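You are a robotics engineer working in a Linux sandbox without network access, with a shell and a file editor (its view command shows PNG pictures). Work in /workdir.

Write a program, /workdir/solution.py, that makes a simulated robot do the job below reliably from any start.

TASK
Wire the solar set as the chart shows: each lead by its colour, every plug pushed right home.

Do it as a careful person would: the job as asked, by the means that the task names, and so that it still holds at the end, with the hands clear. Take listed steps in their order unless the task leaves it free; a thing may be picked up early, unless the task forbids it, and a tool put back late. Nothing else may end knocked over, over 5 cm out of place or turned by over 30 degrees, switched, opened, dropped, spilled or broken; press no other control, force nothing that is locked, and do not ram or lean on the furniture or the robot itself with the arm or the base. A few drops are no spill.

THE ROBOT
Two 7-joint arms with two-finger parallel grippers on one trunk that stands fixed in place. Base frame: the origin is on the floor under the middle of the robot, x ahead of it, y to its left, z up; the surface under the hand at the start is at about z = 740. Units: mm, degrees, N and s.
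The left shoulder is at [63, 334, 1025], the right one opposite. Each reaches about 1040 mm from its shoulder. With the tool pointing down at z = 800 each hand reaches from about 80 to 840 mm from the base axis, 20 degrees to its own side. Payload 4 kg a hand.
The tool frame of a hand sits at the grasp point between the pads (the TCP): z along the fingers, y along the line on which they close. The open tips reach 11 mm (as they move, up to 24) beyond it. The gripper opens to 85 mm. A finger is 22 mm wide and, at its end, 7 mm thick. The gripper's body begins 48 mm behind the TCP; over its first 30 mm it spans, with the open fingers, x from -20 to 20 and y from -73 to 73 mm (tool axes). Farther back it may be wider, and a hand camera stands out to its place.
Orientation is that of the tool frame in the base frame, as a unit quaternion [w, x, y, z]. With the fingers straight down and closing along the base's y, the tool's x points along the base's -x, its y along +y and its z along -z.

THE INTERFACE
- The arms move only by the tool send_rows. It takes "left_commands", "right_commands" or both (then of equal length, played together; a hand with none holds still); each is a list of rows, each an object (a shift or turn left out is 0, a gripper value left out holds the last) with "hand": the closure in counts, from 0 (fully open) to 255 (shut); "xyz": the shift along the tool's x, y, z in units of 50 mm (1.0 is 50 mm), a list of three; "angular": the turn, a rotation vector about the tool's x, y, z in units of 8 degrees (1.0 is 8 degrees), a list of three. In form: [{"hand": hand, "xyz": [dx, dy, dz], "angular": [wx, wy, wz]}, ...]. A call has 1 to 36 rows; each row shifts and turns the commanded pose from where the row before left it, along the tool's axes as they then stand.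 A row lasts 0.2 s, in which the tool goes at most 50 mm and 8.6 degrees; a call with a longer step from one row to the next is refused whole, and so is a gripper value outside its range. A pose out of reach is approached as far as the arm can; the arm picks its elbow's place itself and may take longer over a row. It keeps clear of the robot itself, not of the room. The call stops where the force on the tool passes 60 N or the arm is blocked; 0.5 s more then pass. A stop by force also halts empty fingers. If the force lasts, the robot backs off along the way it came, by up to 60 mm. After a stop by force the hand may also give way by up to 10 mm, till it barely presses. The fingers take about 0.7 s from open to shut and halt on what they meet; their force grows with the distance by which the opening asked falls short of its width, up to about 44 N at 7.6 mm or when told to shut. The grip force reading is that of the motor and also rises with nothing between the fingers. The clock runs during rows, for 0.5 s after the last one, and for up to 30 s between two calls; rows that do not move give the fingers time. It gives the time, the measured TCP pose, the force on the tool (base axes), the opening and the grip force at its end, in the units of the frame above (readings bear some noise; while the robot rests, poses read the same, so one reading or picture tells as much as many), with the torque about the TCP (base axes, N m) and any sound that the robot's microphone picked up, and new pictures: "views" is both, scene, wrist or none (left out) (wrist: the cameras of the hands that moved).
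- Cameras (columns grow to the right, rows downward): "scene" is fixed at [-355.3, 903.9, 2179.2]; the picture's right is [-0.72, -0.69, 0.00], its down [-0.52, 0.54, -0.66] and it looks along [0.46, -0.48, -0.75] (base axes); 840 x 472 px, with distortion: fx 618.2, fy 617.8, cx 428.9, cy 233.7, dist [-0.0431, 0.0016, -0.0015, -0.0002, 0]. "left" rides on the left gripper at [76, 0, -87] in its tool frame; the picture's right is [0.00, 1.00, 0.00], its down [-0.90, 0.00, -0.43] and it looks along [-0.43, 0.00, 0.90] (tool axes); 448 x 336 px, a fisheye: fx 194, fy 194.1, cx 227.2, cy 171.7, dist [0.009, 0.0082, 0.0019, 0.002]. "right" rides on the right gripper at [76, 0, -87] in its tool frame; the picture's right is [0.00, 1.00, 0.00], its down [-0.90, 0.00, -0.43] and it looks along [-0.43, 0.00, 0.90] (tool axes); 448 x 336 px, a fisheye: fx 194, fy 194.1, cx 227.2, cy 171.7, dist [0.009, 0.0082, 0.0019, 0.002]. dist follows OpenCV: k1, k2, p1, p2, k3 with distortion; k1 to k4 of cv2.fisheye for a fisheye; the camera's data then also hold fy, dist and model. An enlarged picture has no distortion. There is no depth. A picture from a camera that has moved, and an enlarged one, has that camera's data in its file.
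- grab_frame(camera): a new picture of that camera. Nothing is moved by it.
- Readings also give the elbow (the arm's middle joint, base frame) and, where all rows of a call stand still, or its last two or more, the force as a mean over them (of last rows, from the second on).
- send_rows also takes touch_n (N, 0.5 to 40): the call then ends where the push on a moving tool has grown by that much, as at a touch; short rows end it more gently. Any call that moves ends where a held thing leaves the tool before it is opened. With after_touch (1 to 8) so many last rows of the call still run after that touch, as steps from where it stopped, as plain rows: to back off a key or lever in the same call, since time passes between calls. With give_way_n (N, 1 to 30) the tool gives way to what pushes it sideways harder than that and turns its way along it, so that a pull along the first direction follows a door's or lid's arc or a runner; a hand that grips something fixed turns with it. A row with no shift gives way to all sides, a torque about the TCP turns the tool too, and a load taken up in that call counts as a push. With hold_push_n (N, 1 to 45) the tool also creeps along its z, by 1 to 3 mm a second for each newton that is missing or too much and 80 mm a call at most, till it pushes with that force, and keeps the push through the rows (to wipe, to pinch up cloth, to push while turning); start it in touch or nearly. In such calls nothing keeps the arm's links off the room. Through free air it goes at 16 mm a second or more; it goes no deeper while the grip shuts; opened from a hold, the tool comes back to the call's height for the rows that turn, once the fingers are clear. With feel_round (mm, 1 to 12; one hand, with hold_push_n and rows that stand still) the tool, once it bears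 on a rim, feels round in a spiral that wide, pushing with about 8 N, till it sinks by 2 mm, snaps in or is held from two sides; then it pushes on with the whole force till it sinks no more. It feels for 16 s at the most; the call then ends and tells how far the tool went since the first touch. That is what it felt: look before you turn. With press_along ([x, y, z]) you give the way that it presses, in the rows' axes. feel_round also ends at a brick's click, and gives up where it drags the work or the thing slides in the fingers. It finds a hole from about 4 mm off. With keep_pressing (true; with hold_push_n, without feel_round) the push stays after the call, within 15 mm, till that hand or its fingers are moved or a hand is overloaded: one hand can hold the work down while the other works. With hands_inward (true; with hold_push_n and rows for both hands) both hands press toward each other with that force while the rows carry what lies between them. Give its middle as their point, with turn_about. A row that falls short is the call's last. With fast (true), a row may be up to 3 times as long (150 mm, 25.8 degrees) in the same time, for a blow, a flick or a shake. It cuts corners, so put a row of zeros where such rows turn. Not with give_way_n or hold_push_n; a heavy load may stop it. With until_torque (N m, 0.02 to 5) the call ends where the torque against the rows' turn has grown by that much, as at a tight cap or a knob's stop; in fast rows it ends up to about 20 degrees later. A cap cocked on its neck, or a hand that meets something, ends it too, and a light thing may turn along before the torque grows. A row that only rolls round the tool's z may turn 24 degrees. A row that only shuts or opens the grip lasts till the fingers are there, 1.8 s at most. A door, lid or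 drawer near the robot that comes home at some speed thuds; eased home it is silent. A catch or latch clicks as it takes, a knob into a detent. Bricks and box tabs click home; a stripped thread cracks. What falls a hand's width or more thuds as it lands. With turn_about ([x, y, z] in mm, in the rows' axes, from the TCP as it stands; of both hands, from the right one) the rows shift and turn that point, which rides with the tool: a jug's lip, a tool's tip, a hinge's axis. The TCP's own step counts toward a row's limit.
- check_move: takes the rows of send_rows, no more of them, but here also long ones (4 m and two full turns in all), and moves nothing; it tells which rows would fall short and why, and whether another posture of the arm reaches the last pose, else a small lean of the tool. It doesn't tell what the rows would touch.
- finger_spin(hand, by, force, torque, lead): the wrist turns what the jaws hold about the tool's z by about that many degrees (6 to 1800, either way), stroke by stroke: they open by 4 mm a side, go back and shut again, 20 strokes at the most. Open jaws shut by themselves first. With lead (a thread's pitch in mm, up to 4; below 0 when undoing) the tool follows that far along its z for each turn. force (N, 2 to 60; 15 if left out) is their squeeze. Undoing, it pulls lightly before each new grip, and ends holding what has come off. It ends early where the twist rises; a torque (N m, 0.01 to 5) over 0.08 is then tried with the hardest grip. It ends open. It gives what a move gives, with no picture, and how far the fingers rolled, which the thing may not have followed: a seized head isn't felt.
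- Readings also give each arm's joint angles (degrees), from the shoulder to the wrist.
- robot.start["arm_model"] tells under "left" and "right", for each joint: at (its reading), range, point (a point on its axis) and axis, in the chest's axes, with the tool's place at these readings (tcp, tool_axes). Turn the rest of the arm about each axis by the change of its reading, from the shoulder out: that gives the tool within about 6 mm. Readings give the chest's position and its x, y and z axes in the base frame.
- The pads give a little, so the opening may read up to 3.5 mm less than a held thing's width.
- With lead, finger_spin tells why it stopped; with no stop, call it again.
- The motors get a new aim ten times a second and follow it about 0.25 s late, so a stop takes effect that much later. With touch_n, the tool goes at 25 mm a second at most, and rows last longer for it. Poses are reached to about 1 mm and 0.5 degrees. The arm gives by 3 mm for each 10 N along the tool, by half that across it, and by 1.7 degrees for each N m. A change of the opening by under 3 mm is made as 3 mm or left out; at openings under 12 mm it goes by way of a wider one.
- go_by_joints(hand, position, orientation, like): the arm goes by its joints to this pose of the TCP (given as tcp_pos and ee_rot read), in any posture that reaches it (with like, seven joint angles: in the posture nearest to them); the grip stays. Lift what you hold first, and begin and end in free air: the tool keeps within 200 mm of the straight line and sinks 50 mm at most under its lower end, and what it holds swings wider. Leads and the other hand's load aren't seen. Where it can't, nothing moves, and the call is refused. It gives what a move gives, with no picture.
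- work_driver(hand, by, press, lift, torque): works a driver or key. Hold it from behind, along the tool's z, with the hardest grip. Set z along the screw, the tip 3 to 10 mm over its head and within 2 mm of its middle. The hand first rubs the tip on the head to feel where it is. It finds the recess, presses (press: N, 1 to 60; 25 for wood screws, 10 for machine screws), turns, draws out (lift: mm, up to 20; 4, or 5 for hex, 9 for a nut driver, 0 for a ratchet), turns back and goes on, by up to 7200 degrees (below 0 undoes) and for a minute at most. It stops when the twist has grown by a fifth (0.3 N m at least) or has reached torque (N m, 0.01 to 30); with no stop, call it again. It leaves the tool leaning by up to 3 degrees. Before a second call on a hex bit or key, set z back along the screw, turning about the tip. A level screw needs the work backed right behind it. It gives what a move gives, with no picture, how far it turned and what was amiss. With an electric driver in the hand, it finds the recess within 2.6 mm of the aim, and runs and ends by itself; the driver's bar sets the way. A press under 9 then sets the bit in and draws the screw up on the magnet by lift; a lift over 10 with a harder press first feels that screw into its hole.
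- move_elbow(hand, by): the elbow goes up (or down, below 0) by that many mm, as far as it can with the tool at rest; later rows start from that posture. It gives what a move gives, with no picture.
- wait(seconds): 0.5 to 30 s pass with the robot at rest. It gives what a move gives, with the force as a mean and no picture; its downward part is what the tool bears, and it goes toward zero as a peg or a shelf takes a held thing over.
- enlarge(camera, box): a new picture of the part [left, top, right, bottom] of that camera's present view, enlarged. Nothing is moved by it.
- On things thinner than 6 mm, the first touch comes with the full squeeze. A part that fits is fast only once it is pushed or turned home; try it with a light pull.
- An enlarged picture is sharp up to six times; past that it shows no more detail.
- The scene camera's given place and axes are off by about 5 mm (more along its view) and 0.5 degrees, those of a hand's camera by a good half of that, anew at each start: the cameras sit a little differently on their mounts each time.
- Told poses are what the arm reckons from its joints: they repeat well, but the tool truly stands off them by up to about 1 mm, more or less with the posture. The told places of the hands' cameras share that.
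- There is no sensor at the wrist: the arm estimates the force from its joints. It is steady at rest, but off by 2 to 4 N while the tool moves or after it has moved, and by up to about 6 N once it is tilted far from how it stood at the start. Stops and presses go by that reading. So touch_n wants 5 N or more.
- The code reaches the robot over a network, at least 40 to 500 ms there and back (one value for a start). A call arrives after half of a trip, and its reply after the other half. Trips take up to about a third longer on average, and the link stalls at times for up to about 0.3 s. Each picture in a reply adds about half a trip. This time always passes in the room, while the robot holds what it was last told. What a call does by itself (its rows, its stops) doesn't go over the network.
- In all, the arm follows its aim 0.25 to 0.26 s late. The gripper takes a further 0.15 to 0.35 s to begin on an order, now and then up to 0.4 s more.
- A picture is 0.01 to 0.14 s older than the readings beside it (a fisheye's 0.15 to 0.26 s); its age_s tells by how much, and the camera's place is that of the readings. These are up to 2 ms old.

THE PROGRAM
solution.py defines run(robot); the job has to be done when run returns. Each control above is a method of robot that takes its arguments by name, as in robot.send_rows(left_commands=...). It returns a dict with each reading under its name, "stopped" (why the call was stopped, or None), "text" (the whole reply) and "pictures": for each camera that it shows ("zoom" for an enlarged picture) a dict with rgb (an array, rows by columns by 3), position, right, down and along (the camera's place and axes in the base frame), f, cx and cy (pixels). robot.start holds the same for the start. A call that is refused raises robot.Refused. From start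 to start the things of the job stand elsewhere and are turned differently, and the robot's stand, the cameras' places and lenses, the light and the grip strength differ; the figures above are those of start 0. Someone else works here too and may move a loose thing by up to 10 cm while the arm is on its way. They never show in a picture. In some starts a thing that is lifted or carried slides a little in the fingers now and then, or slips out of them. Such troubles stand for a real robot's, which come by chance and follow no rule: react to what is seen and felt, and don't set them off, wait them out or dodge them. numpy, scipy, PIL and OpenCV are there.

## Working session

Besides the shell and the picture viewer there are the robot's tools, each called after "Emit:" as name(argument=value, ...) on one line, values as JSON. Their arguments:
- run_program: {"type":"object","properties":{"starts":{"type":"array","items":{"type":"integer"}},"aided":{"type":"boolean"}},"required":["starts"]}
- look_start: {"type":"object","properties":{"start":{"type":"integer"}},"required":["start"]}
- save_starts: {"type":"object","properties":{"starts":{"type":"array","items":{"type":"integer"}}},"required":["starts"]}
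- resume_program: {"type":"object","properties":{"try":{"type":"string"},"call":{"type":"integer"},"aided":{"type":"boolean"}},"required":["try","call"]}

Start 0 reads:
t: 0.0
left_tcp_pos: [506.0, 370.2, 1081.3]
left_ee_rot: [0.001, 0.0, 1.0, 0.0]
left_ft_force: [0.0, 0.0, 0.0]
left_wrist_torque: [0.0, 0.0, 0.0]
left_opening: 85.1
left_grip_force: 0.1
left_joint angles: [34.1, 26.5, 64.0, 78.8, -23.7, 88.9, -152.2]
left_elbow: [225.0, 229.1, 1399.1]
right_tcp_pos: [449.2, -98.5, 1095.2]
right_ee_rot: [0.0, 0.0, 1.0, 0.0]
right_ft_force: [0.0, 0.0, 0.0]
right_wrist_torque: [0.0, 0.0, 0.0]
right_opening: 85.1
right_grip_force: 0.1
right_joint angles: [15.2, 21.2, -23.8, 73.1, 8.4, 87.4, 142.0]
right_elbow: [206.0, -297.0, 1417.9]
chest position: [0.0, -0.1, 1024.7]
chest axes: [[1.0, 0.0, 0.0], [0.0, 1.0, 0.0], [0.0, 0.0, 1.0]]
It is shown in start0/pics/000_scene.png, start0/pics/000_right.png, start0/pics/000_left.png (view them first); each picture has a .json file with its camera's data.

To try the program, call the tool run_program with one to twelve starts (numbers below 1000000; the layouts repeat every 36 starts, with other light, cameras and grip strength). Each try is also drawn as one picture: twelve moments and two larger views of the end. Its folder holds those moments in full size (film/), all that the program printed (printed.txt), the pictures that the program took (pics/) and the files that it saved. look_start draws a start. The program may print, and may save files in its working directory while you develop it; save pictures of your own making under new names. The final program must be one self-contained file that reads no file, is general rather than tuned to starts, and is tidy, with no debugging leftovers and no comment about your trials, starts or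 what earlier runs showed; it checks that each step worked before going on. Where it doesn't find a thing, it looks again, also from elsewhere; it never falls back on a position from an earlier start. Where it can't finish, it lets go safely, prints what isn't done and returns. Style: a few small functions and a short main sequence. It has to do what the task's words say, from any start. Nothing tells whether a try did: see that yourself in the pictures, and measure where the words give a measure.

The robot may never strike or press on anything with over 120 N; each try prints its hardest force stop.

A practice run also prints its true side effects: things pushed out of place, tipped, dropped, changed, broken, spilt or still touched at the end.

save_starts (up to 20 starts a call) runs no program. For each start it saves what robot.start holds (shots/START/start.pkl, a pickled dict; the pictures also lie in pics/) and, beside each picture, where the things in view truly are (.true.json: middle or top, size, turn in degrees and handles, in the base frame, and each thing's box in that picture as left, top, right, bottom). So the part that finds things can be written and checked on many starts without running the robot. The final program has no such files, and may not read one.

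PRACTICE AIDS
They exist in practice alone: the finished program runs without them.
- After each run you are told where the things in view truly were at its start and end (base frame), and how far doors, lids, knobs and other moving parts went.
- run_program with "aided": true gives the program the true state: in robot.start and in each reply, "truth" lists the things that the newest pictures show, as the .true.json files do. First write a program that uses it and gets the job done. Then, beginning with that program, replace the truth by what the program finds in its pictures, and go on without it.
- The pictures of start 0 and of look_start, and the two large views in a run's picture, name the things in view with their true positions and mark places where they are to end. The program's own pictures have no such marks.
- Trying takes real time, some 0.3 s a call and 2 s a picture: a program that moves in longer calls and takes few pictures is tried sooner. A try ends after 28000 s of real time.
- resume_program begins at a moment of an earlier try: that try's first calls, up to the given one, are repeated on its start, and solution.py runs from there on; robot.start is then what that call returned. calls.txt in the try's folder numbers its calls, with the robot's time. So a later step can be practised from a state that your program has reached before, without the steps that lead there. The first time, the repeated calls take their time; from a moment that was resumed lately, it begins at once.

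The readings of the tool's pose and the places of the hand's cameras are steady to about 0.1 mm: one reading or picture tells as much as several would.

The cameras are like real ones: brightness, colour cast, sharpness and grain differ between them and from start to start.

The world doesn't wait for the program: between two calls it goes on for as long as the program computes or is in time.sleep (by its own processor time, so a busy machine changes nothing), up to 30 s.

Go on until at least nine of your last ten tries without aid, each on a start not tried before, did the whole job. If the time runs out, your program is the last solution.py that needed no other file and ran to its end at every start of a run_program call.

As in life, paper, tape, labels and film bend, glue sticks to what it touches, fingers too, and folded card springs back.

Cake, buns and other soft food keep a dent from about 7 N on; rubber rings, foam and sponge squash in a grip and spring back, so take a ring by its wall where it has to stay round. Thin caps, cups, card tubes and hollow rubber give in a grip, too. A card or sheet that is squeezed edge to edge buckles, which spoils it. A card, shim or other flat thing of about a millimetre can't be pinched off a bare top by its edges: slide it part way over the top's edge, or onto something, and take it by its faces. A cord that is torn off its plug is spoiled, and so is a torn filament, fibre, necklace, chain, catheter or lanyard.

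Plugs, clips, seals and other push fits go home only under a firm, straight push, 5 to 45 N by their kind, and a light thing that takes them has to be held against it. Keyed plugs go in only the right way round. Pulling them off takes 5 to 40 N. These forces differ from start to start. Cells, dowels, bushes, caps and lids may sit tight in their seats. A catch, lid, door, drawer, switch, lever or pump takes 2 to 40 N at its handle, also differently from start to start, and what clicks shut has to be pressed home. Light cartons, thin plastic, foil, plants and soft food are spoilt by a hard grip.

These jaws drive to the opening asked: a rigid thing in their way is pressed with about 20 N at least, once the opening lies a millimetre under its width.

```bash
cd /workdir; ls -laR . | head -60; cat start0/pics/*.json; nproc; python3 -c "import cv2, scipy, numpy; print(cv2.__version__, scipy.__version__, numpy.__version__)"
```

```text
.:
total 16
drwxr-xr-x  4 agent agent 4096 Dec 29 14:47 .
drwxr-xr-x 22 root  root  4096 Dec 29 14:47 ..
drwxr-xr-x  2 agent agent 4096 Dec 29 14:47 pics
drwxr-xr-x  3 agent agent 4096 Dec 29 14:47 start0

./pics:
total 8
drwxr-xr-x 2 agent agent 4096 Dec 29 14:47 .
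drwxr-xr-x 4 agent agent 4096 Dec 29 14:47 ..

./start0:
total 12
drwxr-xr-x 3 agent agent 4096 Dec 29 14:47 .
drwxr-xr-x 4 agent agent 4096 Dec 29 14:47 ..
drwxr-xr-x 2 agent agent 4096 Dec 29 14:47 pics

./start0/pics:
total 1112
drwxr-xr-x 2 agent agent   4096 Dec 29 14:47 .
drwxr-xr-x 3 agent agent   4096 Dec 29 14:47 ..
-rw-r--r-- 1 agent agent    266 Jan  1  1970 000_left.json
-rw-r--r-- 1 agent agent 256947 Jan  1  1970 000_left.png
-rw-r--r-- 1 agent agent    268 Jan  1  1970 000_right.json
-rw-r--r-- 1 agent agent 256361 Jan  1  1970 000_right.png
-rw-r--r-- 1 agent agent    278 Jan  1  1970 000_scene.json
-rw-r--r-- 1 agent agent 601635 Jan  1  1970 000_scene.png
{"position": [429.7, 370.9, 1167.6], "right": [0.0001, 1.0, 0.0006], "down": [0.9016, -0.0003, 0.4328], "along": [0.4328, 0.0005, -0.9016], "f": 194.0, "cx": 227.2, "cy": 171.7, "fy": 194.1, "dist": [0.009, 0.0082, 0.0019, 0.002], "model": "fisheye", "age_s": 0.204}{"position": [374.0, -98.0, 1181.1], "right": [0.0007, 1.0, -0.0002], "down": [0.9021, -0.0005, 0.4314], "along": [0.4314, -0.0006, -0.9021], "f": 194.0, "cx": 227.2, "cy": 171.7, "fy": 194.1, "dist": [0.009, 0.0082, 0.0019, 0.002], "model": "fisheye", "age_s": 0.169}{"position": [-355.3, 903.9, 2179.2], "right": [-0.7213, -0.6926, 0.0], "down": [-0.5207, 0.5423, -0.6594], "along": [0.4567, -0.4756, -0.7518], "f": 618.2, "cx": 428.9, "cy": 233.7, "fy": 617.8, "dist": [-0.0431, 0.0016, -0.0015, -0.0002, 0], "model": "radial", "age_s": 0.092}2
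4.12.0 1.16.1 2.3.5
```

View /workdir/start0/pics/000_scene.png

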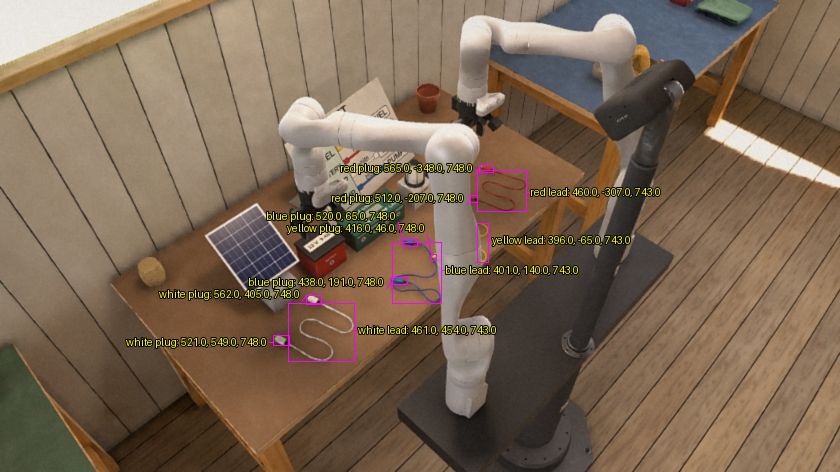

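View /workdir/start0/pics/000_right.png

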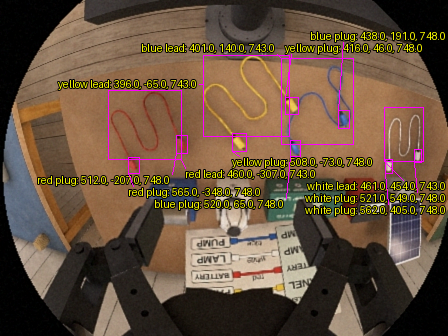

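View /workdir/start0/pics/000_left.png

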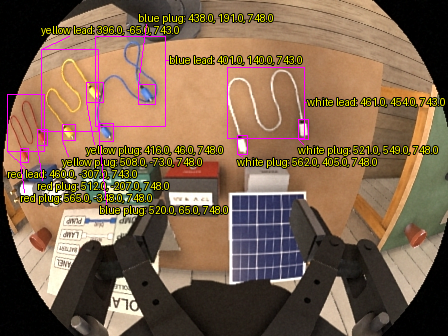

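Emit:
save_starts(starts=[0,1,2,3,4,5,6,7,8,9,10,11,12,13,14,15,16,17,18,19])

```text
shots/0: start.pkl, pics/000_scene.true.json, pics/000_right.true.json, pics/000_left.true.json
shots/1: start.pkl, pics/000_scene.true.json, pics/000_right.true.json, pics/000_left.true.json
shots/2: start.pkl, pics/000_scene.true.json, pics/000_right.true.json, pics/000_left.true.json
shots/3: start.pkl, pics/000_scene.true.json, pics/000_right.true.json, pics/000_left.true.json
shots/4: start.pkl, pics/000_scene.true.json, pics/000_right.true.json, pics/000_left.true.json
shots/5: start.pkl, pics/000_scene.true.json, pics/000_right.true.json, pics/000_left.true.json
shots/6: start.pkl, pics/000_scene.true.json, pics/000_right.true.json, pics/000_left.true.json
shots/7: start.pkl, pics/000_scene.true.json, pics/000_right.true.json, pics/000_left.true.json
shots/8: start.pkl, pics/000_scene.true.json, pics/000_right.true.json, pics/000_left.true.json
shots/9: start.pkl, pics/000_scene.true.json, pics/000_right.true.json, pics/000_left.true.json
shots/10: start.pkl, pics/000_scene.true.json, pics/000_right.true.json, pics/000_left.true.json
shots/11: start.pkl, pics/000_scene.true.json, pics/000_right.true.json, pics/000_left.true.json
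shots/12: start.pkl, pics/000_scene.true.json, pics/000_right.true.json, pics/000_left.true.json
shots/13: start.pkl, pics/000_scene.true.json, pics/000_right.true.json, pics/000_left.true.json
shots/14: start.pkl, pics/000_scene.true.json, pics/000_right.true.json, pics/000_left.true.json
shots/15: start.pkl, pics/000_scene.true.json, pics/000_right.true.json, pics/000_left.true.json
shots/16: start.pkl, pics/000_scene.true.json, pics/000_right.true.json, pics/000_left.true.json
shots/17: start.pkl, pics/000_scene.true.json, pics/000_right.true.json, pics/000_left.true.json
shots/18: start.pkl, pics/000_scene.true.json, pics/000_right.true.json, pics/000_left.true.json
shots/19: start.pkl, pics/000_scene.true.json, pics/000_right.true.json, pics/000_left.true.json
```

Emit:
look_start(start=1)

```text
t: 0.0
left_tcp_pos: [437.9, 140.5, 1080.2]
left_ee_rot: [0.0, -0.001, 1.0, 0.0]
left_ft_force: [0.0, 0.0, 0.0]
left_wrist_torque: [0.0, 0.0, 0.0]
left_opening: 85.3
left_grip_force: 0.1
left_joint angles: [8.8, 17.1, -24.6, 81.5, 7.1, 82.9, 146.7]
left_elbow: [180.9, 316.9, 1427.9]
right_tcp_pos: [396.0, -234.6, 1113.6]
right_ee_rot: [0.002, 0.001, 1.0, 0.0]
right_ft_force: [0.0, 0.0, 0.0]
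right_wrist_torque: [0.0, 0.0, 0.0]
right_opening: 85.3
right_grip_force: 0.1
right_joint angles: [-42.9, 17.2, -77.7, 87.6, 16.9, 88.5, 145.3]
right_elbow: [140.1, -418.9, 1427.9]
chest position: [-0.1, 0.1, 1024.7]
chest axes: [[1.0, 0.0, 0.0], [0.0, 1.0, 0.0], [0.0, 0.0, 1.0]]
pictures: runs/002_start1/pics/000_scene.png, runs/002_start1/pics/000_right.png, runs/002_start1/pics/000_left.png
```

```bash
cd /workdir; ls shots/0 shots/0/pics; cat shots/0/pics/000_scene.true.json; echo; python3 -c "
import pickle
d=pickle.load(open('shots/0/start.pkl','rb'))
for k,v in d.items():
    if k=='pictures':
        for c,p in v.items(): print(c,{a:(b if a!='rgb' else b.shape) for a,b in p.items()})
    else: print(k,repr(v))
"
```

```text
shots/0:
pics
start.pkl

shots/0/pics:
000_left.json
000_left.png
000_left.true.json
000_right.json
000_right.png
000_right.true.json
000_scene.json
000_scene.png
000_scene.true.json
{"time_s": 0.0, "things": [{"name": "yellow lead", "centre": [396.0, -65.0, 743.0], "corners": [[399.0, 32.0, 748.0], [311.0, -42.0, 742.0], [398.0, -151.0, 742.0], [491.0, -86.0, 748.0]], "top_z": 748.0, "box": [477, 223, 488, 262]}, {"name": "yellow plug", "centre": [416.0, 46.0, 748.0], "size": [16.0, 16.0, 48.0], "yaw": -52.0, "tilt": 90, "foot_top_z": [740.0, 756.0], "box": [431, 254, 436, 260]}, {"name": "yellow plug", "centre": [508.0, -73.0, 748.0], "size": [16.0, 16.0, 48.0], "yaw": -52.0, "tilt": 90, "foot_top_z": [740.0, 756.0]}, {"name": "red lead", "centre": [460.0, -307.0, 743.0], "corners": [[492.0, -215.0, 748.0], [390.0, -256.0, 742.0], [434.0, -393.0, 742.0], [544.0, -356.0, 748.0]], "top_z": 748.0, "box": [477, 170, 526, 211]}, {"name": "red plug", "centre": [512.0, -207.0, 748.0], "size": [16.0, 16.0, 48.0], "yaw": -70.0, "tilt": 90, "foot_top_z":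 [740.0, 756.0], "box": [470, 195, 477, 202]}, {"name": "red plug", "centre": [565.0, -348.0, 748.0], "size": [16.0, 16.0, 48.0], "yaw": -70.0, "tilt": 90, "foot_top_z": [740.0, 756.0], "box": [479, 165, 493, 172]}, {"name": "white lead", "centre": [461.0, 454.0, 743.0], "corners": [[500.0, 543.0, 748.0], [395.0, 505.0, 742.0], [423.0, 379.0, 742.0], [541.0, 399.0, 748.0]], "top_z": 748.0, "box": [288, 303, 354, 361]}, {"name": "white plug", "centre": [521.0, 549.0, 748.0], "size": [16.0, 16.0, 48.0], "yaw": -74.0, "tilt": 90, "foot_top_z": [740.0, 756.0], "box": [273, 335, 289, 345]}, {"name": "white plug", "centre": [562.0, 405.0, 748.0], "size": [16.0, 16.0, 48.0], "yaw": -74.0, "tilt": 90, "foot_top_z": [740.0, 756.0], "box": [306, 295, 321, 304]}, {"name": "blue lead", "centre": [401.0, 140.0, 743.0], "corners": [[441.0, 211.0, 742.0], [314.0, 166.0, 742.0], [399.0, 71.0, 742.0], [501.0, 53.0, 748.0]], "top_z": 748.0, "box": [392, 242, 441, 303]}, {"name": "blue plug", "centre": [438.0, 191.0, 748.0], "size": [16.0, 16.0, 48.0], "yaw": -57.0, "tilt": 90, "foot_top_z": [740.0, 756.0], "box": [390, 277, 407, 284]}, {"name": "blue plug", "centre": [520.0, 65.0, 748.0], "size": [16.0, 16.0, 48.0], "yaw": -57.0, "tilt": 90, "foot_top_z": [740.0, 756.0], "box": [402, 239, 417, 246]}]}
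stopped None
text 't: 0.0\nleft_tcp_pos: [506.0, 370.2, 1081.3]\nleft_ee_rot: [0.001, 0.0, 1.0, 0.0]\nleft_ft_force: [0.0, 0.0, 0.0]\nleft_wrist_torque: [0.0, 0.0, 0.0]\nleft_opening: 85.1\nleft_grip_force: 0.1\nleft_joint angles: [34.1, 26.5, 64.0, 78.8, -23.7, 88.9, -152.2]\nleft_elbow: [225.0, 229.1, 1399.1]\nright_tcp_pos: [449.2, -98.5, 1095.2]\nright_ee_rot: [0.0, 0.0, 1.0, 0.0]\nright_ft_force: [0.0, 0.0, 0.0]\nright_wrist_torque: [0.0, 0.0, 0.0]\nright_opening: 85.1\nright_grip_force: 0.1\nright_joint angles: [15.2, 21.2, -23.8, 73.1, 8.4, 87.4, 142.0]\nright_elbow: [206.0, -297.0, 1417.9]\nchest position: [0.0, -0.1, 1024.7]\nchest axes: [[1.0, 0.0, 0.0], [0.0, 1.0, 0.0], [0.0, 0.0, 1.0]]'
t 0.0
left_tcp_pos [506.0, 370.2, 1081.3]
left_ee_rot [0.001, 0.0, 1.0, 0.0]
left_ft_force [0.0, 0.0, 0.0]
left_wrist_torque [0.0, 0.0, 0.0]
left_opening 85.1
left_grip_force 0.1
left_joint angles [34.1, 26.5, 64.0, 78.8, -23.7, 88.9, -152.2]
left_elbow [225.0, 229.1, 1399.1]
right_tcp_pos [449.2, -98.5, 1095.2]
right_ee_rot [0.0, 0.0, 1.0, 0.0]
right_ft_force [0.0, 0.0, 0.0]
right_wrist_torque [0.0, 0.0, 0.0]
right_opening 85.1
right_grip_force 0.1
right_joint angles [15.2, 21.2, -23.8, 73.1, 8.4, 87.4, 142.0]
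right_elbow [206.0, -297.0, 1417.9]
chest position [0.0, -0.1, 1024.7]
chest axes [[1.0, 0.0, 0.0], [0.0, 1.0, 0.0], [0.0, 0.0, 1.0]]
scene {'position': array([-355.3,  903.9, 2179.2]), 'right': array([-0.7213, -0.6926,  0.    ]), 'down': array([-0.5207,  0.5423, -0.6594]), 'along': array([ 0.4567, -0.4756, -0.7518]), 'f': 618.2, 'cx': 428.9, 'cy': 233.7, 'fy': 617.8, 'dist': array([-0.0431,  0.0016, -0.0015, -0.0002,  0.    ]), 'model': 'radial', 'age_s': 0.092, 'rgb': (472, 840, 3)}
right {'position': array([ 374. ,  -98. , 1181.1]), 'right': array([ 7.e-04,  1.e+00, -2.e-04]), 'down': array([ 9.021e-01, -5.000e-04,  4.314e-01]), 'along': array([ 4.314e-01, -6.000e-04, -9.021e-01]), 'f': 194.0, 'cx': 227.2, 'cy': 171.7, 'fy': 194.1, 'dist': array([0.009 , 0.0082, 0.0019, 0.002 ]), 'model': 'fisheye', 'age_s': 0.169, 'rgb': (336, 448, 3)}
left {'position': array([ 429.7,  370.9, 1167.6]), 'right': array([1.e-04, 1.e+00, 6.e-04]), 'down': array([ 9.016e-01, -3.000e-04,  4.328e-01]), 'along': array([ 4.328e-01,  5.000e-04, -9.016e-01]), 'f': 194.0, 'cx': 227.2, 'cy': 171.7, 'fy': 194.1, 'dist': array([0.009 , 0.0082, 0.0019, 0.002 ]), 'model': 'fisheye', 'age_s': 0.204, 'rgb': (336, 448, 3)}
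arm_model {'left': {'at': [34.1, 26.49, 63.99, 78.79, -23.66, 88.91, -152.23], 'range': [[-175.0, 175.0], [-126.0, 126.0], [-175.0, 175.0], [2.0, 145.0], [-175.0, 175.0], [-117.0, 117.0], [-175.0, 175.0]], 'point': [[60.0, 330.0, -128.4], [63.0, 334.5, 0.0], [144.3, 287.1, 188.3], [224.7, 229.3, 374.0], [411.8, 321.2, 367.7], [505.6, 370.4, 365.8], [505.9, 370.2, 198.4]], 'axis': [[0.0, 0.0, -1.0], [0.5606, 0.8281, 0.0], [0.3694, -0.2501, 0.895], [-0.4203, 0.814, 0.4009], [0.8848, 0.4656, -0.0179], [-0.4657, 0.8849, -0.0004], [0.0012, 0.0002, -1.0]], 'slides': [False, False, False, False, False, False, False], 'tcp': [506.1, 370.3, 56.3], 'tool_axes': [[-1.0, 0.0002, -0.0012], [0.0002, 1.0, 0.0002], [0.0012, 0.0002, -1.0]]}, 'right': {'at': [15.2, 21.17, -23.78, 73.14, 8.4, 87.43, 142.03], 'range': [[-175.0, 175.0], [-126.0, 126.0], [-175.0, 175.0], [2.0, 145.0], [-175.0, 175.0], [-117.0, 117.0], [-175.0, 175.0]], 'point': [[60.0, -330.0, -128.4], [61.4, -335.2, 0.0], [136.4, -321.4, 196.2], [205.8, -296.5, 393.3], [366.2, -163.5, 384.7], [449.6, -98.3, 379.9], [449.4, -98.3, 212.4]], 'axis': [[0.0, 0.0, 1.0], [-0.2622, 0.965, 0.0], [-0.3484, -0.0947, -0.9325], [-0.6029, 0.7845, 0.1456], [-0.788, -0.614, 0.0456], [-0.6147, 0.7888, -0.0003], [0.0005, 0.0007, 1.0]], 'slides': [False, False, False, False, False, False, False], 'tcp': [449.3, -98.4, 70.4], 'tool_axes': [[-1.0, 0.0008, 0.0005], [0.0008, 1.0, -0.0007], [-0.0005, -0.0007, -1.0]]}}
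```

View /workdir/runs/002_start1/pics/000_scene.png

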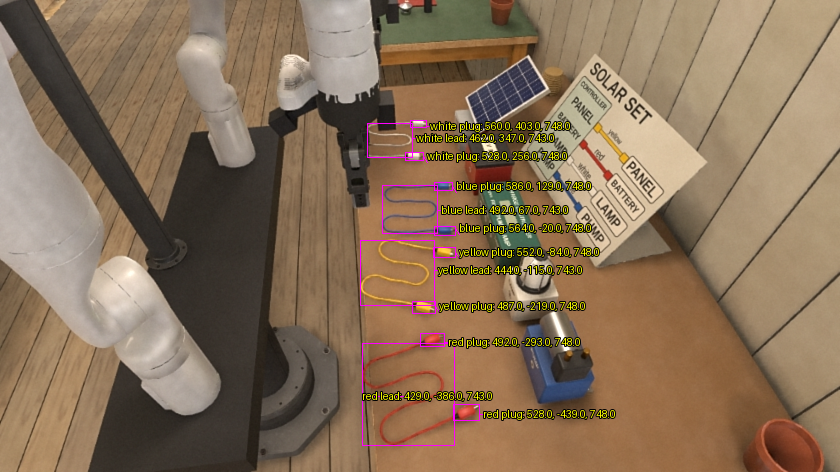

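Emit:
save_starts(starts=[20,21,22,23,24,25,26,27,28,29,30,31,32,33,34,35,36,37,72,73])

```text
shots/20: start.pkl, pics/000_scene.true.json, pics/000_right.true.json, pics/000_left.true.json
shots/21: start.pkl, pics/000_scene.true.json, pics/000_right.true.json, pics/000_left.true.json
shots/22: start.pkl, pics/000_scene.true.json, pics/000_right.true.json, pics/000_left.true.json
shots/23: start.pkl, pics/000_scene.true.json, pics/000_right.true.json, pics/000_left.true.json
shots/24: start.pkl, pics/000_scene.true.json, pics/000_right.true.json, pics/000_left.true.json
shots/25: start.pkl, pics/000_scene.true.json, pics/000_right.true.json, pics/000_left.true.json
shots/26: start.pkl, pics/000_scene.true.json, pics/000_right.true.json, pics/000_left.true.json
shots/27: start.pkl, pics/000_scene.true.json, pics/000_right.true.json, pics/000_left.true.json
shots/28: start.pkl, pics/000_scene.true.json, pics/000_right.true.json, pics/000_left.true.json
shots/29: start.pkl, pics/000_scene.true.json, pics/000_right.true.json, pics/000_left.true.json
shots/30: start.pkl, pics/000_scene.true.json, pics/000_right.true.json, pics/000_left.true.json
shots/31: start.pkl, pics/000_scene.true.json, pics/000_right.true.json, pics/000_left.true.json
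shots/32: start.pkl, pics/000_scene.true.json, pics/000_right.true.json, pics/000_left.true.json
shots/33: start.pkl, pics/000_scene.true.json, pics/000_right.true.json, pics/000_left.true.json
shots/34: start.pkl, pics/000_scene.true.json, pics/000_right.true.json, pics/000_left.true.json
shots/35: start.pkl, pics/000_scene.true.json, pics/000_right.true.json, pics/000_left.true.json
shots/36: start.pkl, pics/000_scene.true.json, pics/000_right.true.json, pics/000_left.true.json
shots/37: start.pkl, pics/000_scene.true.json, pics/000_right.true.json, pics/000_left.true.json
shots/72: start.pkl, pics/000_scene.true.json, pics/000_right.true.json, pics/000_left.true.json
shots/73: start.pkl, pics/000_scene.true.json, pics/000_right.true.json, pics/000_left.true.json
```

```bash
cd /workdir; mkdir -p tmp; cat > sheet.py <<'E'
import sys, cv2, numpy as np
def sheet(files, cols, out, scale=1.0, labels=None):
    ims=[cv2.imread(f) if isinstance(f,str) else f for f in files]
    ims=[cv2.resize(i,None,fx=scale,fy=scale,interpolation=cv2.INTER_AREA if scale<1 else cv2.INTER_CUBIC) for i in ims]
    h=max(i.shape[0] for i in ims); w=max(i.shape[1] for i in ims)
    rows=(len(ims)+cols-1)//cols
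    S=np.zeros((rows*h,cols*w,3),np.uint8)
    for k,i in enumerate(ims):
        i=i.copy()
        if labels: cv2.putText(i,str(labels[k]),(5,20),0,0.6,(0,255,0),2)
        S[k//cols*h:k//cols*h+i.shape[0],k%cols*w:k%cols*w+i.shape[1]]=i
    cv2.imwrite(out,S)
if __name__=='__main__':
    out=sys.argv[1]; cols=int(sys.argv[2]); sc=float(sys.argv[3]); fs=sys.argv[4:]
    sheet(fs,cols,out,sc,[f.split('/')[-1][:-4] for f in fs])
E
python3 -c "
from sheet import *
sheet([f'shots/{i}/pics/000_scene.png' for i in range(0,6)],2,'tmp/a.png',1,range(0,6))
sheet([f'shots/{i}/pics/000_scene.png' for i in range(6,12)],2,'tmp/b.png',1,range(6,12))
"
```

```text
(no output)
```

View /workdir/tmp/a.png

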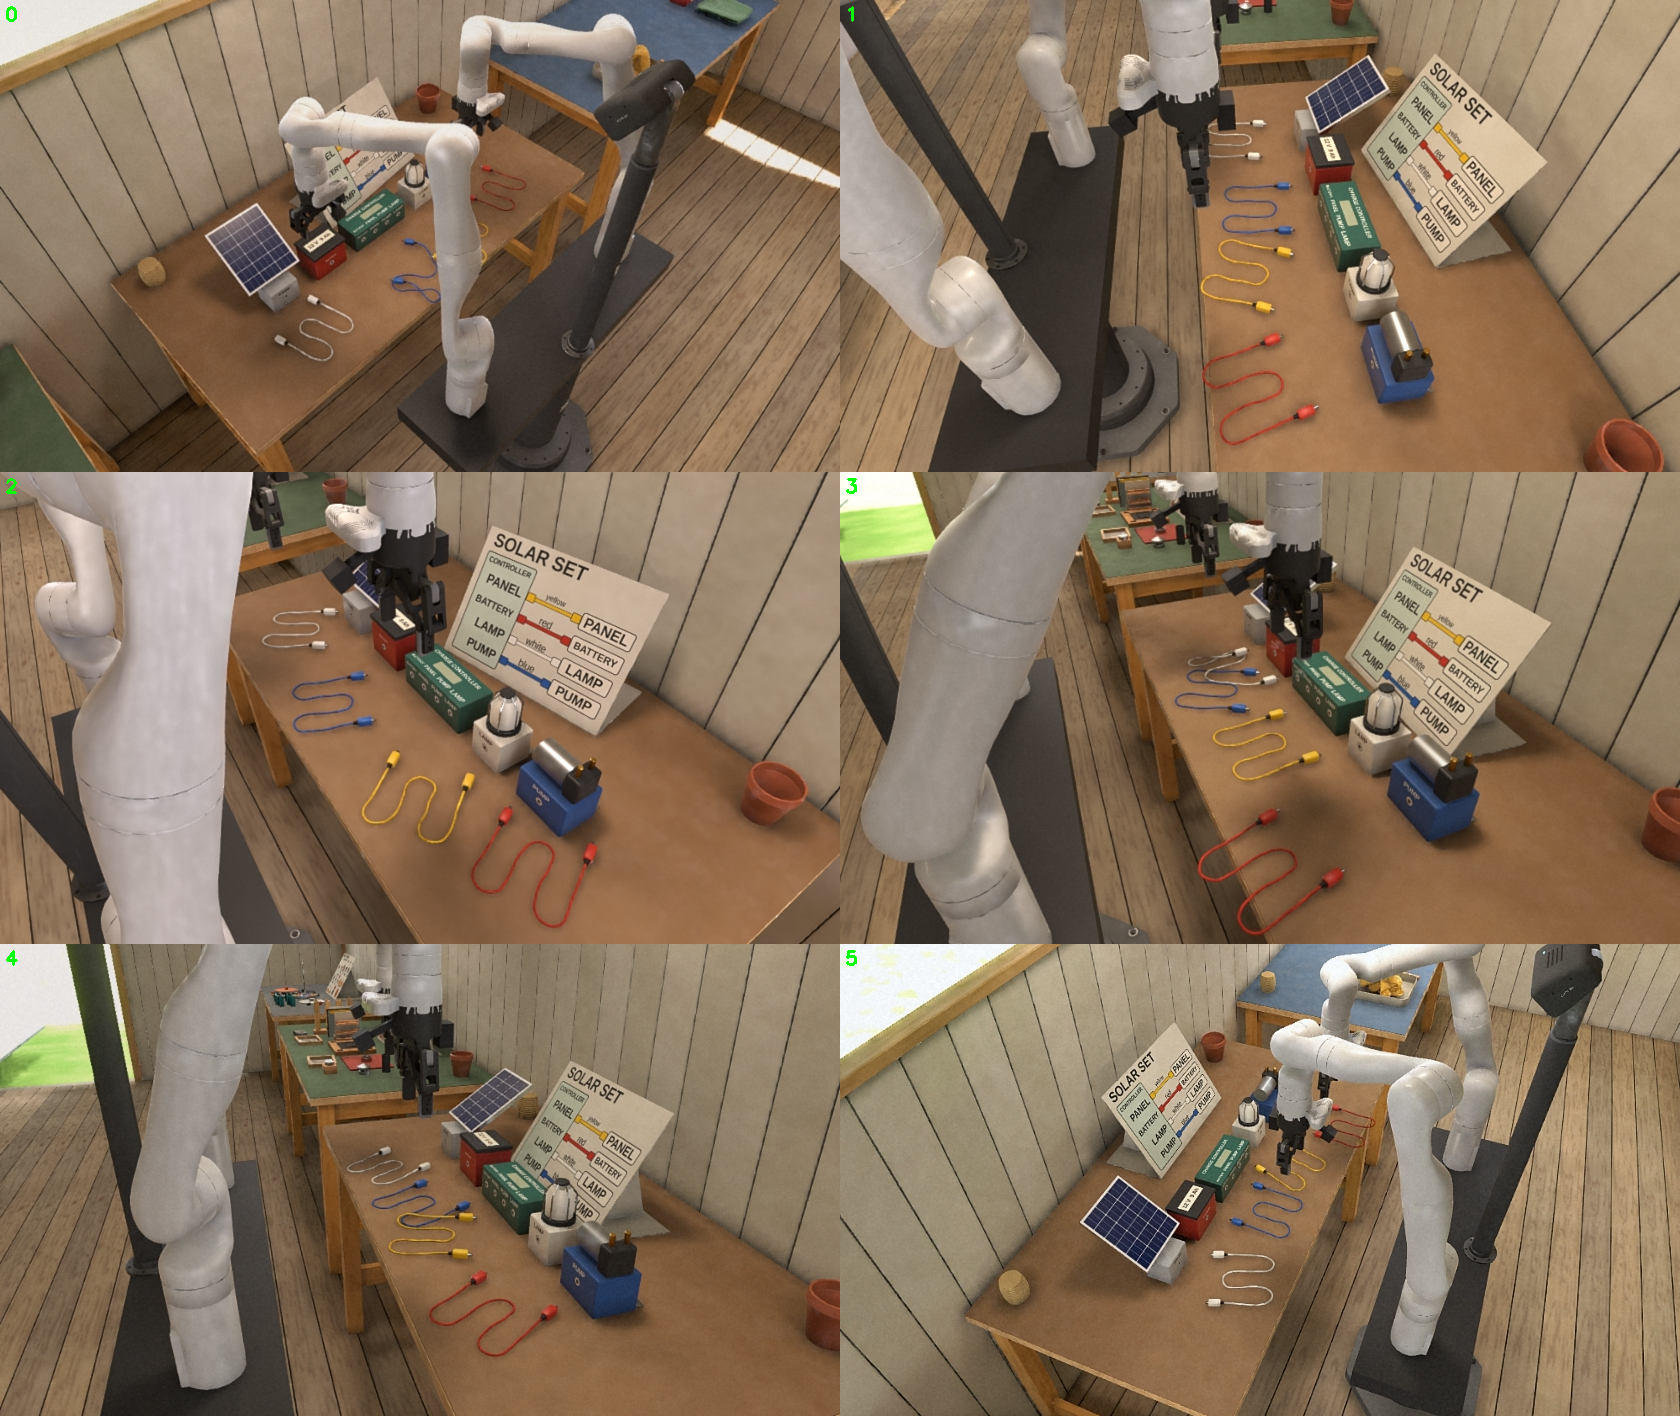

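View /workdir/tmp/b.png

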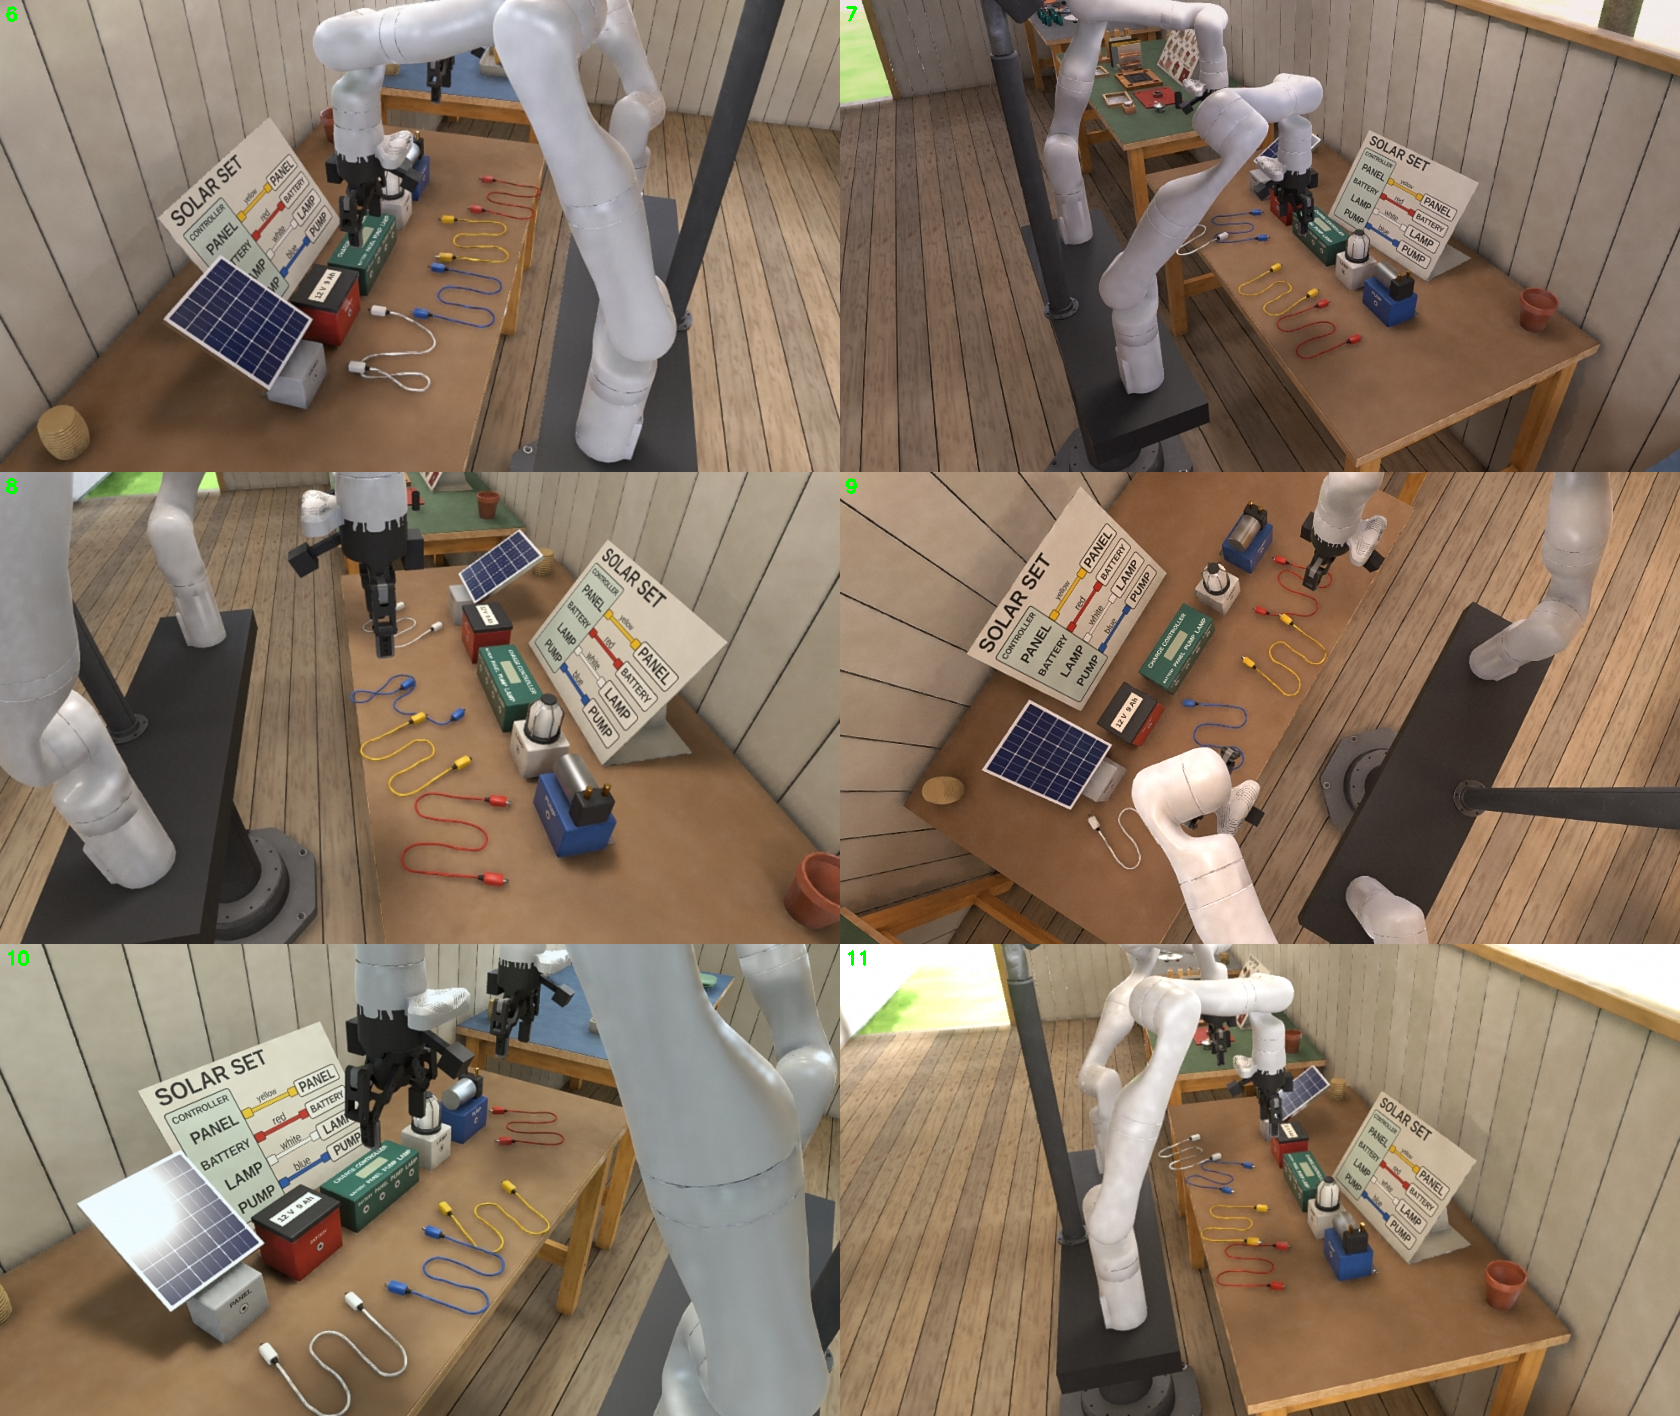

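```bash
cd /workdir; python3 -c "
from sheet import *
sheet([f'shots/{i}/pics/000_scene.png' for i in range(12,24)],3,'tmp/a.png',0.75,range(12,24))
sheet([f'shots/{i}/pics/000_scene.png' for i in range(24,36)],3,'tmp/b.png',0.75,range(24,36))
"
python3 - <<'E'
import json,pickle,numpy as np
for s in list(range(38))+[72,73]:
    d=pickle.load(open(f'/workdir/shots/{s}/start.pkl','rb'))
    seen={}
    for c in ('scene','left','right'):
        for t in json.load(open(f'/workdir/shots/{s}/pics/000_{c}.true.json'))['things']:
            seen[(t['name'],tuple(t['centre']))]=t
    out=[]
    for (n,c),t in sorted(seen.items()):
        if 'lead' in n: continue
        out.append(f"{n[0] if 'plug' in n else n}{int(c[0])},{int(c[1])},{int(c[2])}/{int(t.get('yaw',0))}")
    print(s,' '.join(out), np.round(d['left_tcp_pos']).tolist(), np.round(d['right_tcp_pos']).tolist(), d['chest position'][2])
E
```

```text
0 b438,191,748/-57 b520,65,748/-57 r512,-207,748/-70 r565,-348,748/-70 w521,549,748/-74 w562,405,748/-74 y416,46,748/-52 y508,-73,748/-52 [506.0, 370.0, 1081.0] [449.0, -98.0, 1095.0] 1024.7
1 b564,-20,748/-98 b586,129,748/-98 r492,-293,748/-76 r528,-439,748/-76 w528,256,748/-102 w560,403,748/-102 y487,-219,748/-116 y552,-84,748/-116 [438.0, 140.0, 1080.0] [396.0, -235.0, 1114.0] 1024.7
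2 b465,80,748/-112 b520,219,748/-112 r556,-261,748/-63 r624,-394,748/-63 w496,376,748/-125 w583,498,748/-125 y461,-42,748/-55 y548,-164,748/-55 [391.0, 243.0, 1110.0] [434.0, -152.0, 1117.0] 1024.9
3 b512,57,748/-120 b588,186,748/-120 r447,-248,748/-75 r487,-393,748/-75 w599,280,751/-90 w615,135,748/-86 y574,5,748/-89 y577,-145,748/-89 [501.0, 211.0, 1010.0] [514.0, -177.0, 1023.0] 1024.9
4 b531,183,748/-69 b588,44,748/-66 r518,-230,748/-61 r591,-361,748/-61 w499,410,748/-62 w570,277,748/-62 y514,-144,748/-114 y576,-8,748/-111 [488.0, 240.0, 1050.0] [406.0, -214.0, 1085.0] 1024.9
5 b585,4,748/-90 b585,154,748/-90 r487,-428,748/-92 r491,-278,748/-92 w531,415,748/-69 w585,275,748/-69 y561,-207,748/-107 y605,-64,748/-107 [423.0, 180.0, 1072.0] [437.0, -144.0, 1048.0] 1024.7
6 b430,128,748/-88 b434,-22,748/-88 r402,-272,748/-90 r403,-422,748/-90 w502,299,752/-84 w515,143,748/-86 wiring chart807,71,873/-90 y428,-63,748/-78 y459,-210,748/-78 [494.0, 227.0, 1021.0] [487.0, -241.0, 1068.0] 1024.8
7 b556,57,748/-109 b606,198,748/-109 r554,-444,748/-90 r555,-294,748/-90 w421,266,748/-78 w453,119,748/-78 y521,-98,748/-77 y554,-244,748/-77 [446.0, 115.0, 1078.0] [465.0, -282.0, 1022.0] 1024.9
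8 b538,33,748/-54 b627,-88,748/-54 r594,-461,748/-110 r644,-319,748/-110 w571,386,748/-57 w654,261,748/-57 y544,-83,748/-66 y604,-221,748/-66 [503.0, 206.0, 1008.0] [465.0, -281.0, 1096.0] 1024.8
9 b593,283,748/-64 b660,148,748/-64 r630,-152,748/-80 r657,-299,748/-79 w640,375,748/-115 w703,511,748/-115 y562,-165,748/-99 y586,-17,748/-99 [469.0, 274.0, 1054.0] [507.0, -194.0, 1042.0] 1024.7
10 b510,225,748/-78 b538,77,748/-86 r577,-287,748/-56 r661,-412,748/-56 w550,286,748/-104 w587,432,748/-104 y487,-127,748/-118 y556,6,748/-118 [478.0, 259.0, 1076.0] [521.0, -155.0, 1038.0] 1024.8
11 b373,104,748/-127 b463,224,748/-127 r408,-327,748/-110 r460,-186,748/-110 w333,445,748/-73 w377,302,748/-73 wiring chart809,-105,873/-82 y393,-149,748/-113 y451,-10,748/-113 [390.0, 244.0, 1105.0] [446.0, -114.0, 1063.0] 1024.8
12 b423,163,748/-88 b427,13,748/-88 r438,-417,748/-115 r501,-281,748/-115 w491,174,748/-95 w503,323,748/-95 wiring chart856,-125,873/-86 y412,-258,748/-115 y475,-122,748/-115 [517.0, 167.0, 1041.0] [496.0, -223.0, 1054.0] 1024.7
13 b619,84,748/-82 b639,-65,748/-82 r529,-356,748/-57 r611,-481,748/-57 w542,182,748/-91 w546,332,748/-92 y549,-245,748/-99 y573,-97,748/-99 [439.0, 134.0, 1076.0] [422.0, -183.0, 1094.0] 1024.9
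14 b618,199,748/-77 b651,52,748/-77 r618,-415,748/-101 r647,-268,748/-101 w621,490,748/-87 w630,340,748/-87 y573,20,748/-75 y611,-125,748/-75 [408.0, 210.0, 1095.0] [523.0, -146.0, 1011.0] 1024.6
15 b626,20,748/-95 b639,169,748/-95 r484,-299,748/-74 r524,-443,748/-74 w531,192,748/-96 w546,341,748/-96 y559,-265,748/-116 y624,-130,748/-116 [427.0, 168.0, 1056.0] [387.0, -249.0, 1109.0] 1024.8
16 b532,136,748/-111 b564,302,748/-105 r477,-353,748/-90 r477,-203,748/-90 w484,316,748/-113 w542,454,748/-113 wiring chart858,34,873/-95 y519,-129,748/-105 y559,16,748/-105 [485.0, 245.0, 1048.0] [516.0, -171.0, 1010.0] 1024.8
17 b449,-170,748/-96 b463,-20,748/-96 r450,-519,748/-119 r523,-388,748/-119 w417,309,748/-59 w494,180,748/-59 y495,-309,748/-111 y549,-170,748/-111 [449.0, 101.0, 1035.0] [401.0, -226.0, 1097.0] 1024.9
18 b535,125,748/-69 b588,-15,748/-69 r549,-377,748/-104 r585,-232,748/-104 w492,356,748/-66 w554,220,748/-66 y490,15,748/-76 y527,-131,748/-76 [531.0, 115.0, 1013.0] [452.0, -302.0, 1098.0] 1024.6
19 b591,80,748/-100 b619,227,748/-100 r497,-414,748/-126 r586,-293,748/-126 w619,149,748/-108 w665,292,748/-108 y551,-194,748/-112 y609,-55,748/-112 [432.0, 158.0, 1070.0] [436.0, -146.0, 1074.0] 1024.8
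20 b539,-8,748/-94 b549,141,748/-94 r499,-377,748/-102 r529,-231,748/-102 w594,307,748/-96 w611,456,748/-96 y617,-217,748/-97 y635,-68,748/-97 [498.0, 219.0, 1010.0] [482.0, -252.0, 1018.0] 1024.8
21 b470,32,748/-78 b501,-115,748/-78 r324,-348,748/-60 r399,-478,748/-60 w463,183,748/-104 w500,328,748/-104 wiring chart834,-124,873/-81 y457,-23,748/-82 y479,-171,748/-82 [454.0, 70.0, 1052.0] [468.0, -277.0, 1048.0] 1024.8
22 b506,164,748/-51 b606,50,748/-45 r636,-231,748/-83 r655,-379,748/-83 w542,272,748/-113 w600,410,748/-113 y511,61,748/-68 y568,-78,748/-68 [415.0, 198.0, 1098.0] [448.0, -101.0, 1065.0] 1024.7
23 b452,-38,748/-119 b524,93,748/-119 r442,-454,748/-125 r529,-332,748/-125 w497,252,748/-108 w543,394,748/-108 y464,-255,748/-97 y482,-106,748/-97 [445.0, 115.0, 1113.0] [455.0, -298.0, 1108.0] 1024.7
24 b544,-75,748/-102 b574,72,748/-102 r493,-355,748/-57 r575,-481,748/-57 w497,152,748/-97 w515,301,748/-97 y648,-143,748/-88 y653,-293,748/-88 [446.0, 112.0, 1084.0] [439.0, -320.0, 1088.0] 1024.8
25 b382,66,748/-64 b447,-69,748/-64 r425,-515,748/-96 r441,-366,748/-96 w483,309,748/-72 w528,166,748/-72 wiring chart803,-43,873/-95 y408,-292,748/-98 y428,-143,748/-98 [532.0, 112.0, 1027.0] [388.0, -248.0, 1118.0] 1025.0
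26 b597,90,748/-77 b632,-56,748/-76 r605,-415,748/-67 r663,-554,748/-67 w553,327,748/-57 w635,201,748/-57 y590,-286,748/-109 y638,-144,748/-109 [455.0, 67.0, 1088.0] [439.0, -320.0, 1088.0] 1024.9
27 b413,30,748/-89 b415,-120,748/-89 r474,-377,748/-71 r522,-519,748/-71 w465,101,748/-95 w478,251,748/-95 wiring chart801,-1,873/-87 y452,-218,748/-102 y480,-70,748/-99 [429.0, 166.0, 1066.0] [485.0, -246.0, 1021.0] 1024.8
28 b607,129,748/-74 b646,-14,748/-77 r628,-425,748/-101 r657,-277,748/-101 w570,185,748/-108 w615,328,748/-108 y599,-214,748/-101 y619,-74,748/-89 [440.0, 132.0, 1046.0] [418.0, -190.0, 1081.0] 1024.9
29 b597,279,748/-78 b627,132,748/-78 r475,-179,748/-56 r559,-303,748/-56 w583,473,748/-81 w606,324,748/-81 y603,-115,748/-90 y604,35,748/-90 [495.0, 224.0, 1063.0] [502.0, -210.0, 1030.0] 1024.9
30 b523,119,748/-99 b547,267,748/-99 r587,-282,748/-64 r654,-417,748/-64 w462,462,748/-76 w497,317,748/-76 y531,28,748/-65 y594,-108,748/-65 [385.0, 251.0, 1115.0] [441.0, -130.0, 1049.0] 1024.7
31 b557,105,748/-113 b616,243,748/-112 r536,-344,748/-100 r563,-196,748/-100 w620,454,748/-65 w683,318,748/-65 y552,-117,748/-102 y582,30,748/-102 [467.0, 279.0, 1066.0] [443.0, -122.0, 1067.0] 1024.7
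32 b419,185,748/-82 b441,36,748/-81 r539,-364,748/-98 r561,-216,748/-98 w388,352,748/-123 w471,477,748/-124 y540,86,748/-83 y558,-63,748/-83 [474.0, 266.0, 1090.0] [454.0, -74.0, 1076.0] 1024.9
33 b473,-120,748/-92 b483,30,748/-94 r463,-399,748/-62 r533,-531,748/-62 w441,68,748/-96 w457,217,748/-96 y525,-156,748/-91 y527,-6,748/-91 [449.0, 101.0, 1050.0] [455.0, -298.0, 1071.0] 1024.8
34 b503,47,748/-114 b564,184,748/-114 r525,-348,748/-93 r533,-197,748/-93 w471,435,748/-60 w546,306,748/-60 y532,-40,748/-59 y610,-169,748/-55 [480.0, 254.0, 1024.0] [512.0, -180.0, 1024.0] 1025.0
35 b653,153,748/-100 b661,315,748/-95 r605,-392,748/-111 r658,-252,748/-111 w599,428,748/-83 w617,279,748/-83 y549,-154,748/-99 y572,-5,748/-99 [388.0, 248.0, 1115.0] [443.0, -122.0, 1086.0] 1024.8
36 b438,191,748/-57 b520,65,748/-57 r512,-207,748/-70 r565,-348,748/-70 w521,549,748/-74 w562,405,748/-74 y416,46,748/-52 y508,-73,748/-52 [501.0, 377.0, 1029.0] [448.0, -105.0, 1094.0] 1024.8
37 b564,-20,748/-98 b586,129,748/-98 r492,-293,748/-76 r528,-439,748/-76 w528,256,748/-102 w560,403,748/-102 y487,-219,748/-116 y552,-84,748/-116 [525.0, 138.0, 1018.0] [522.0, -347.0, 1011.0] 1024.7
72 b438,191,748/-57 b520,65,748/-57 r512,-207,748/-70 r565,-348,748/-70 w521,549,748/-74 w562,405,748/-74 y416,46,748/-52 y508,-73,748/-52 [464.0, 284.0, 1050.0] [374.0, -43.0, 1113.0] 1024.9
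73 b564,-20,748/-98 b586,129,748/-98 r492,-293,748/-76 r528,-439,748/-76 w528,256,748/-102 w560,403,748/-102 y487,-219,748/-116 y552,-84,748/-116 [426.0, 174.0, 1064.0] [484.0, -247.0, 1054.0] 1024.7
```

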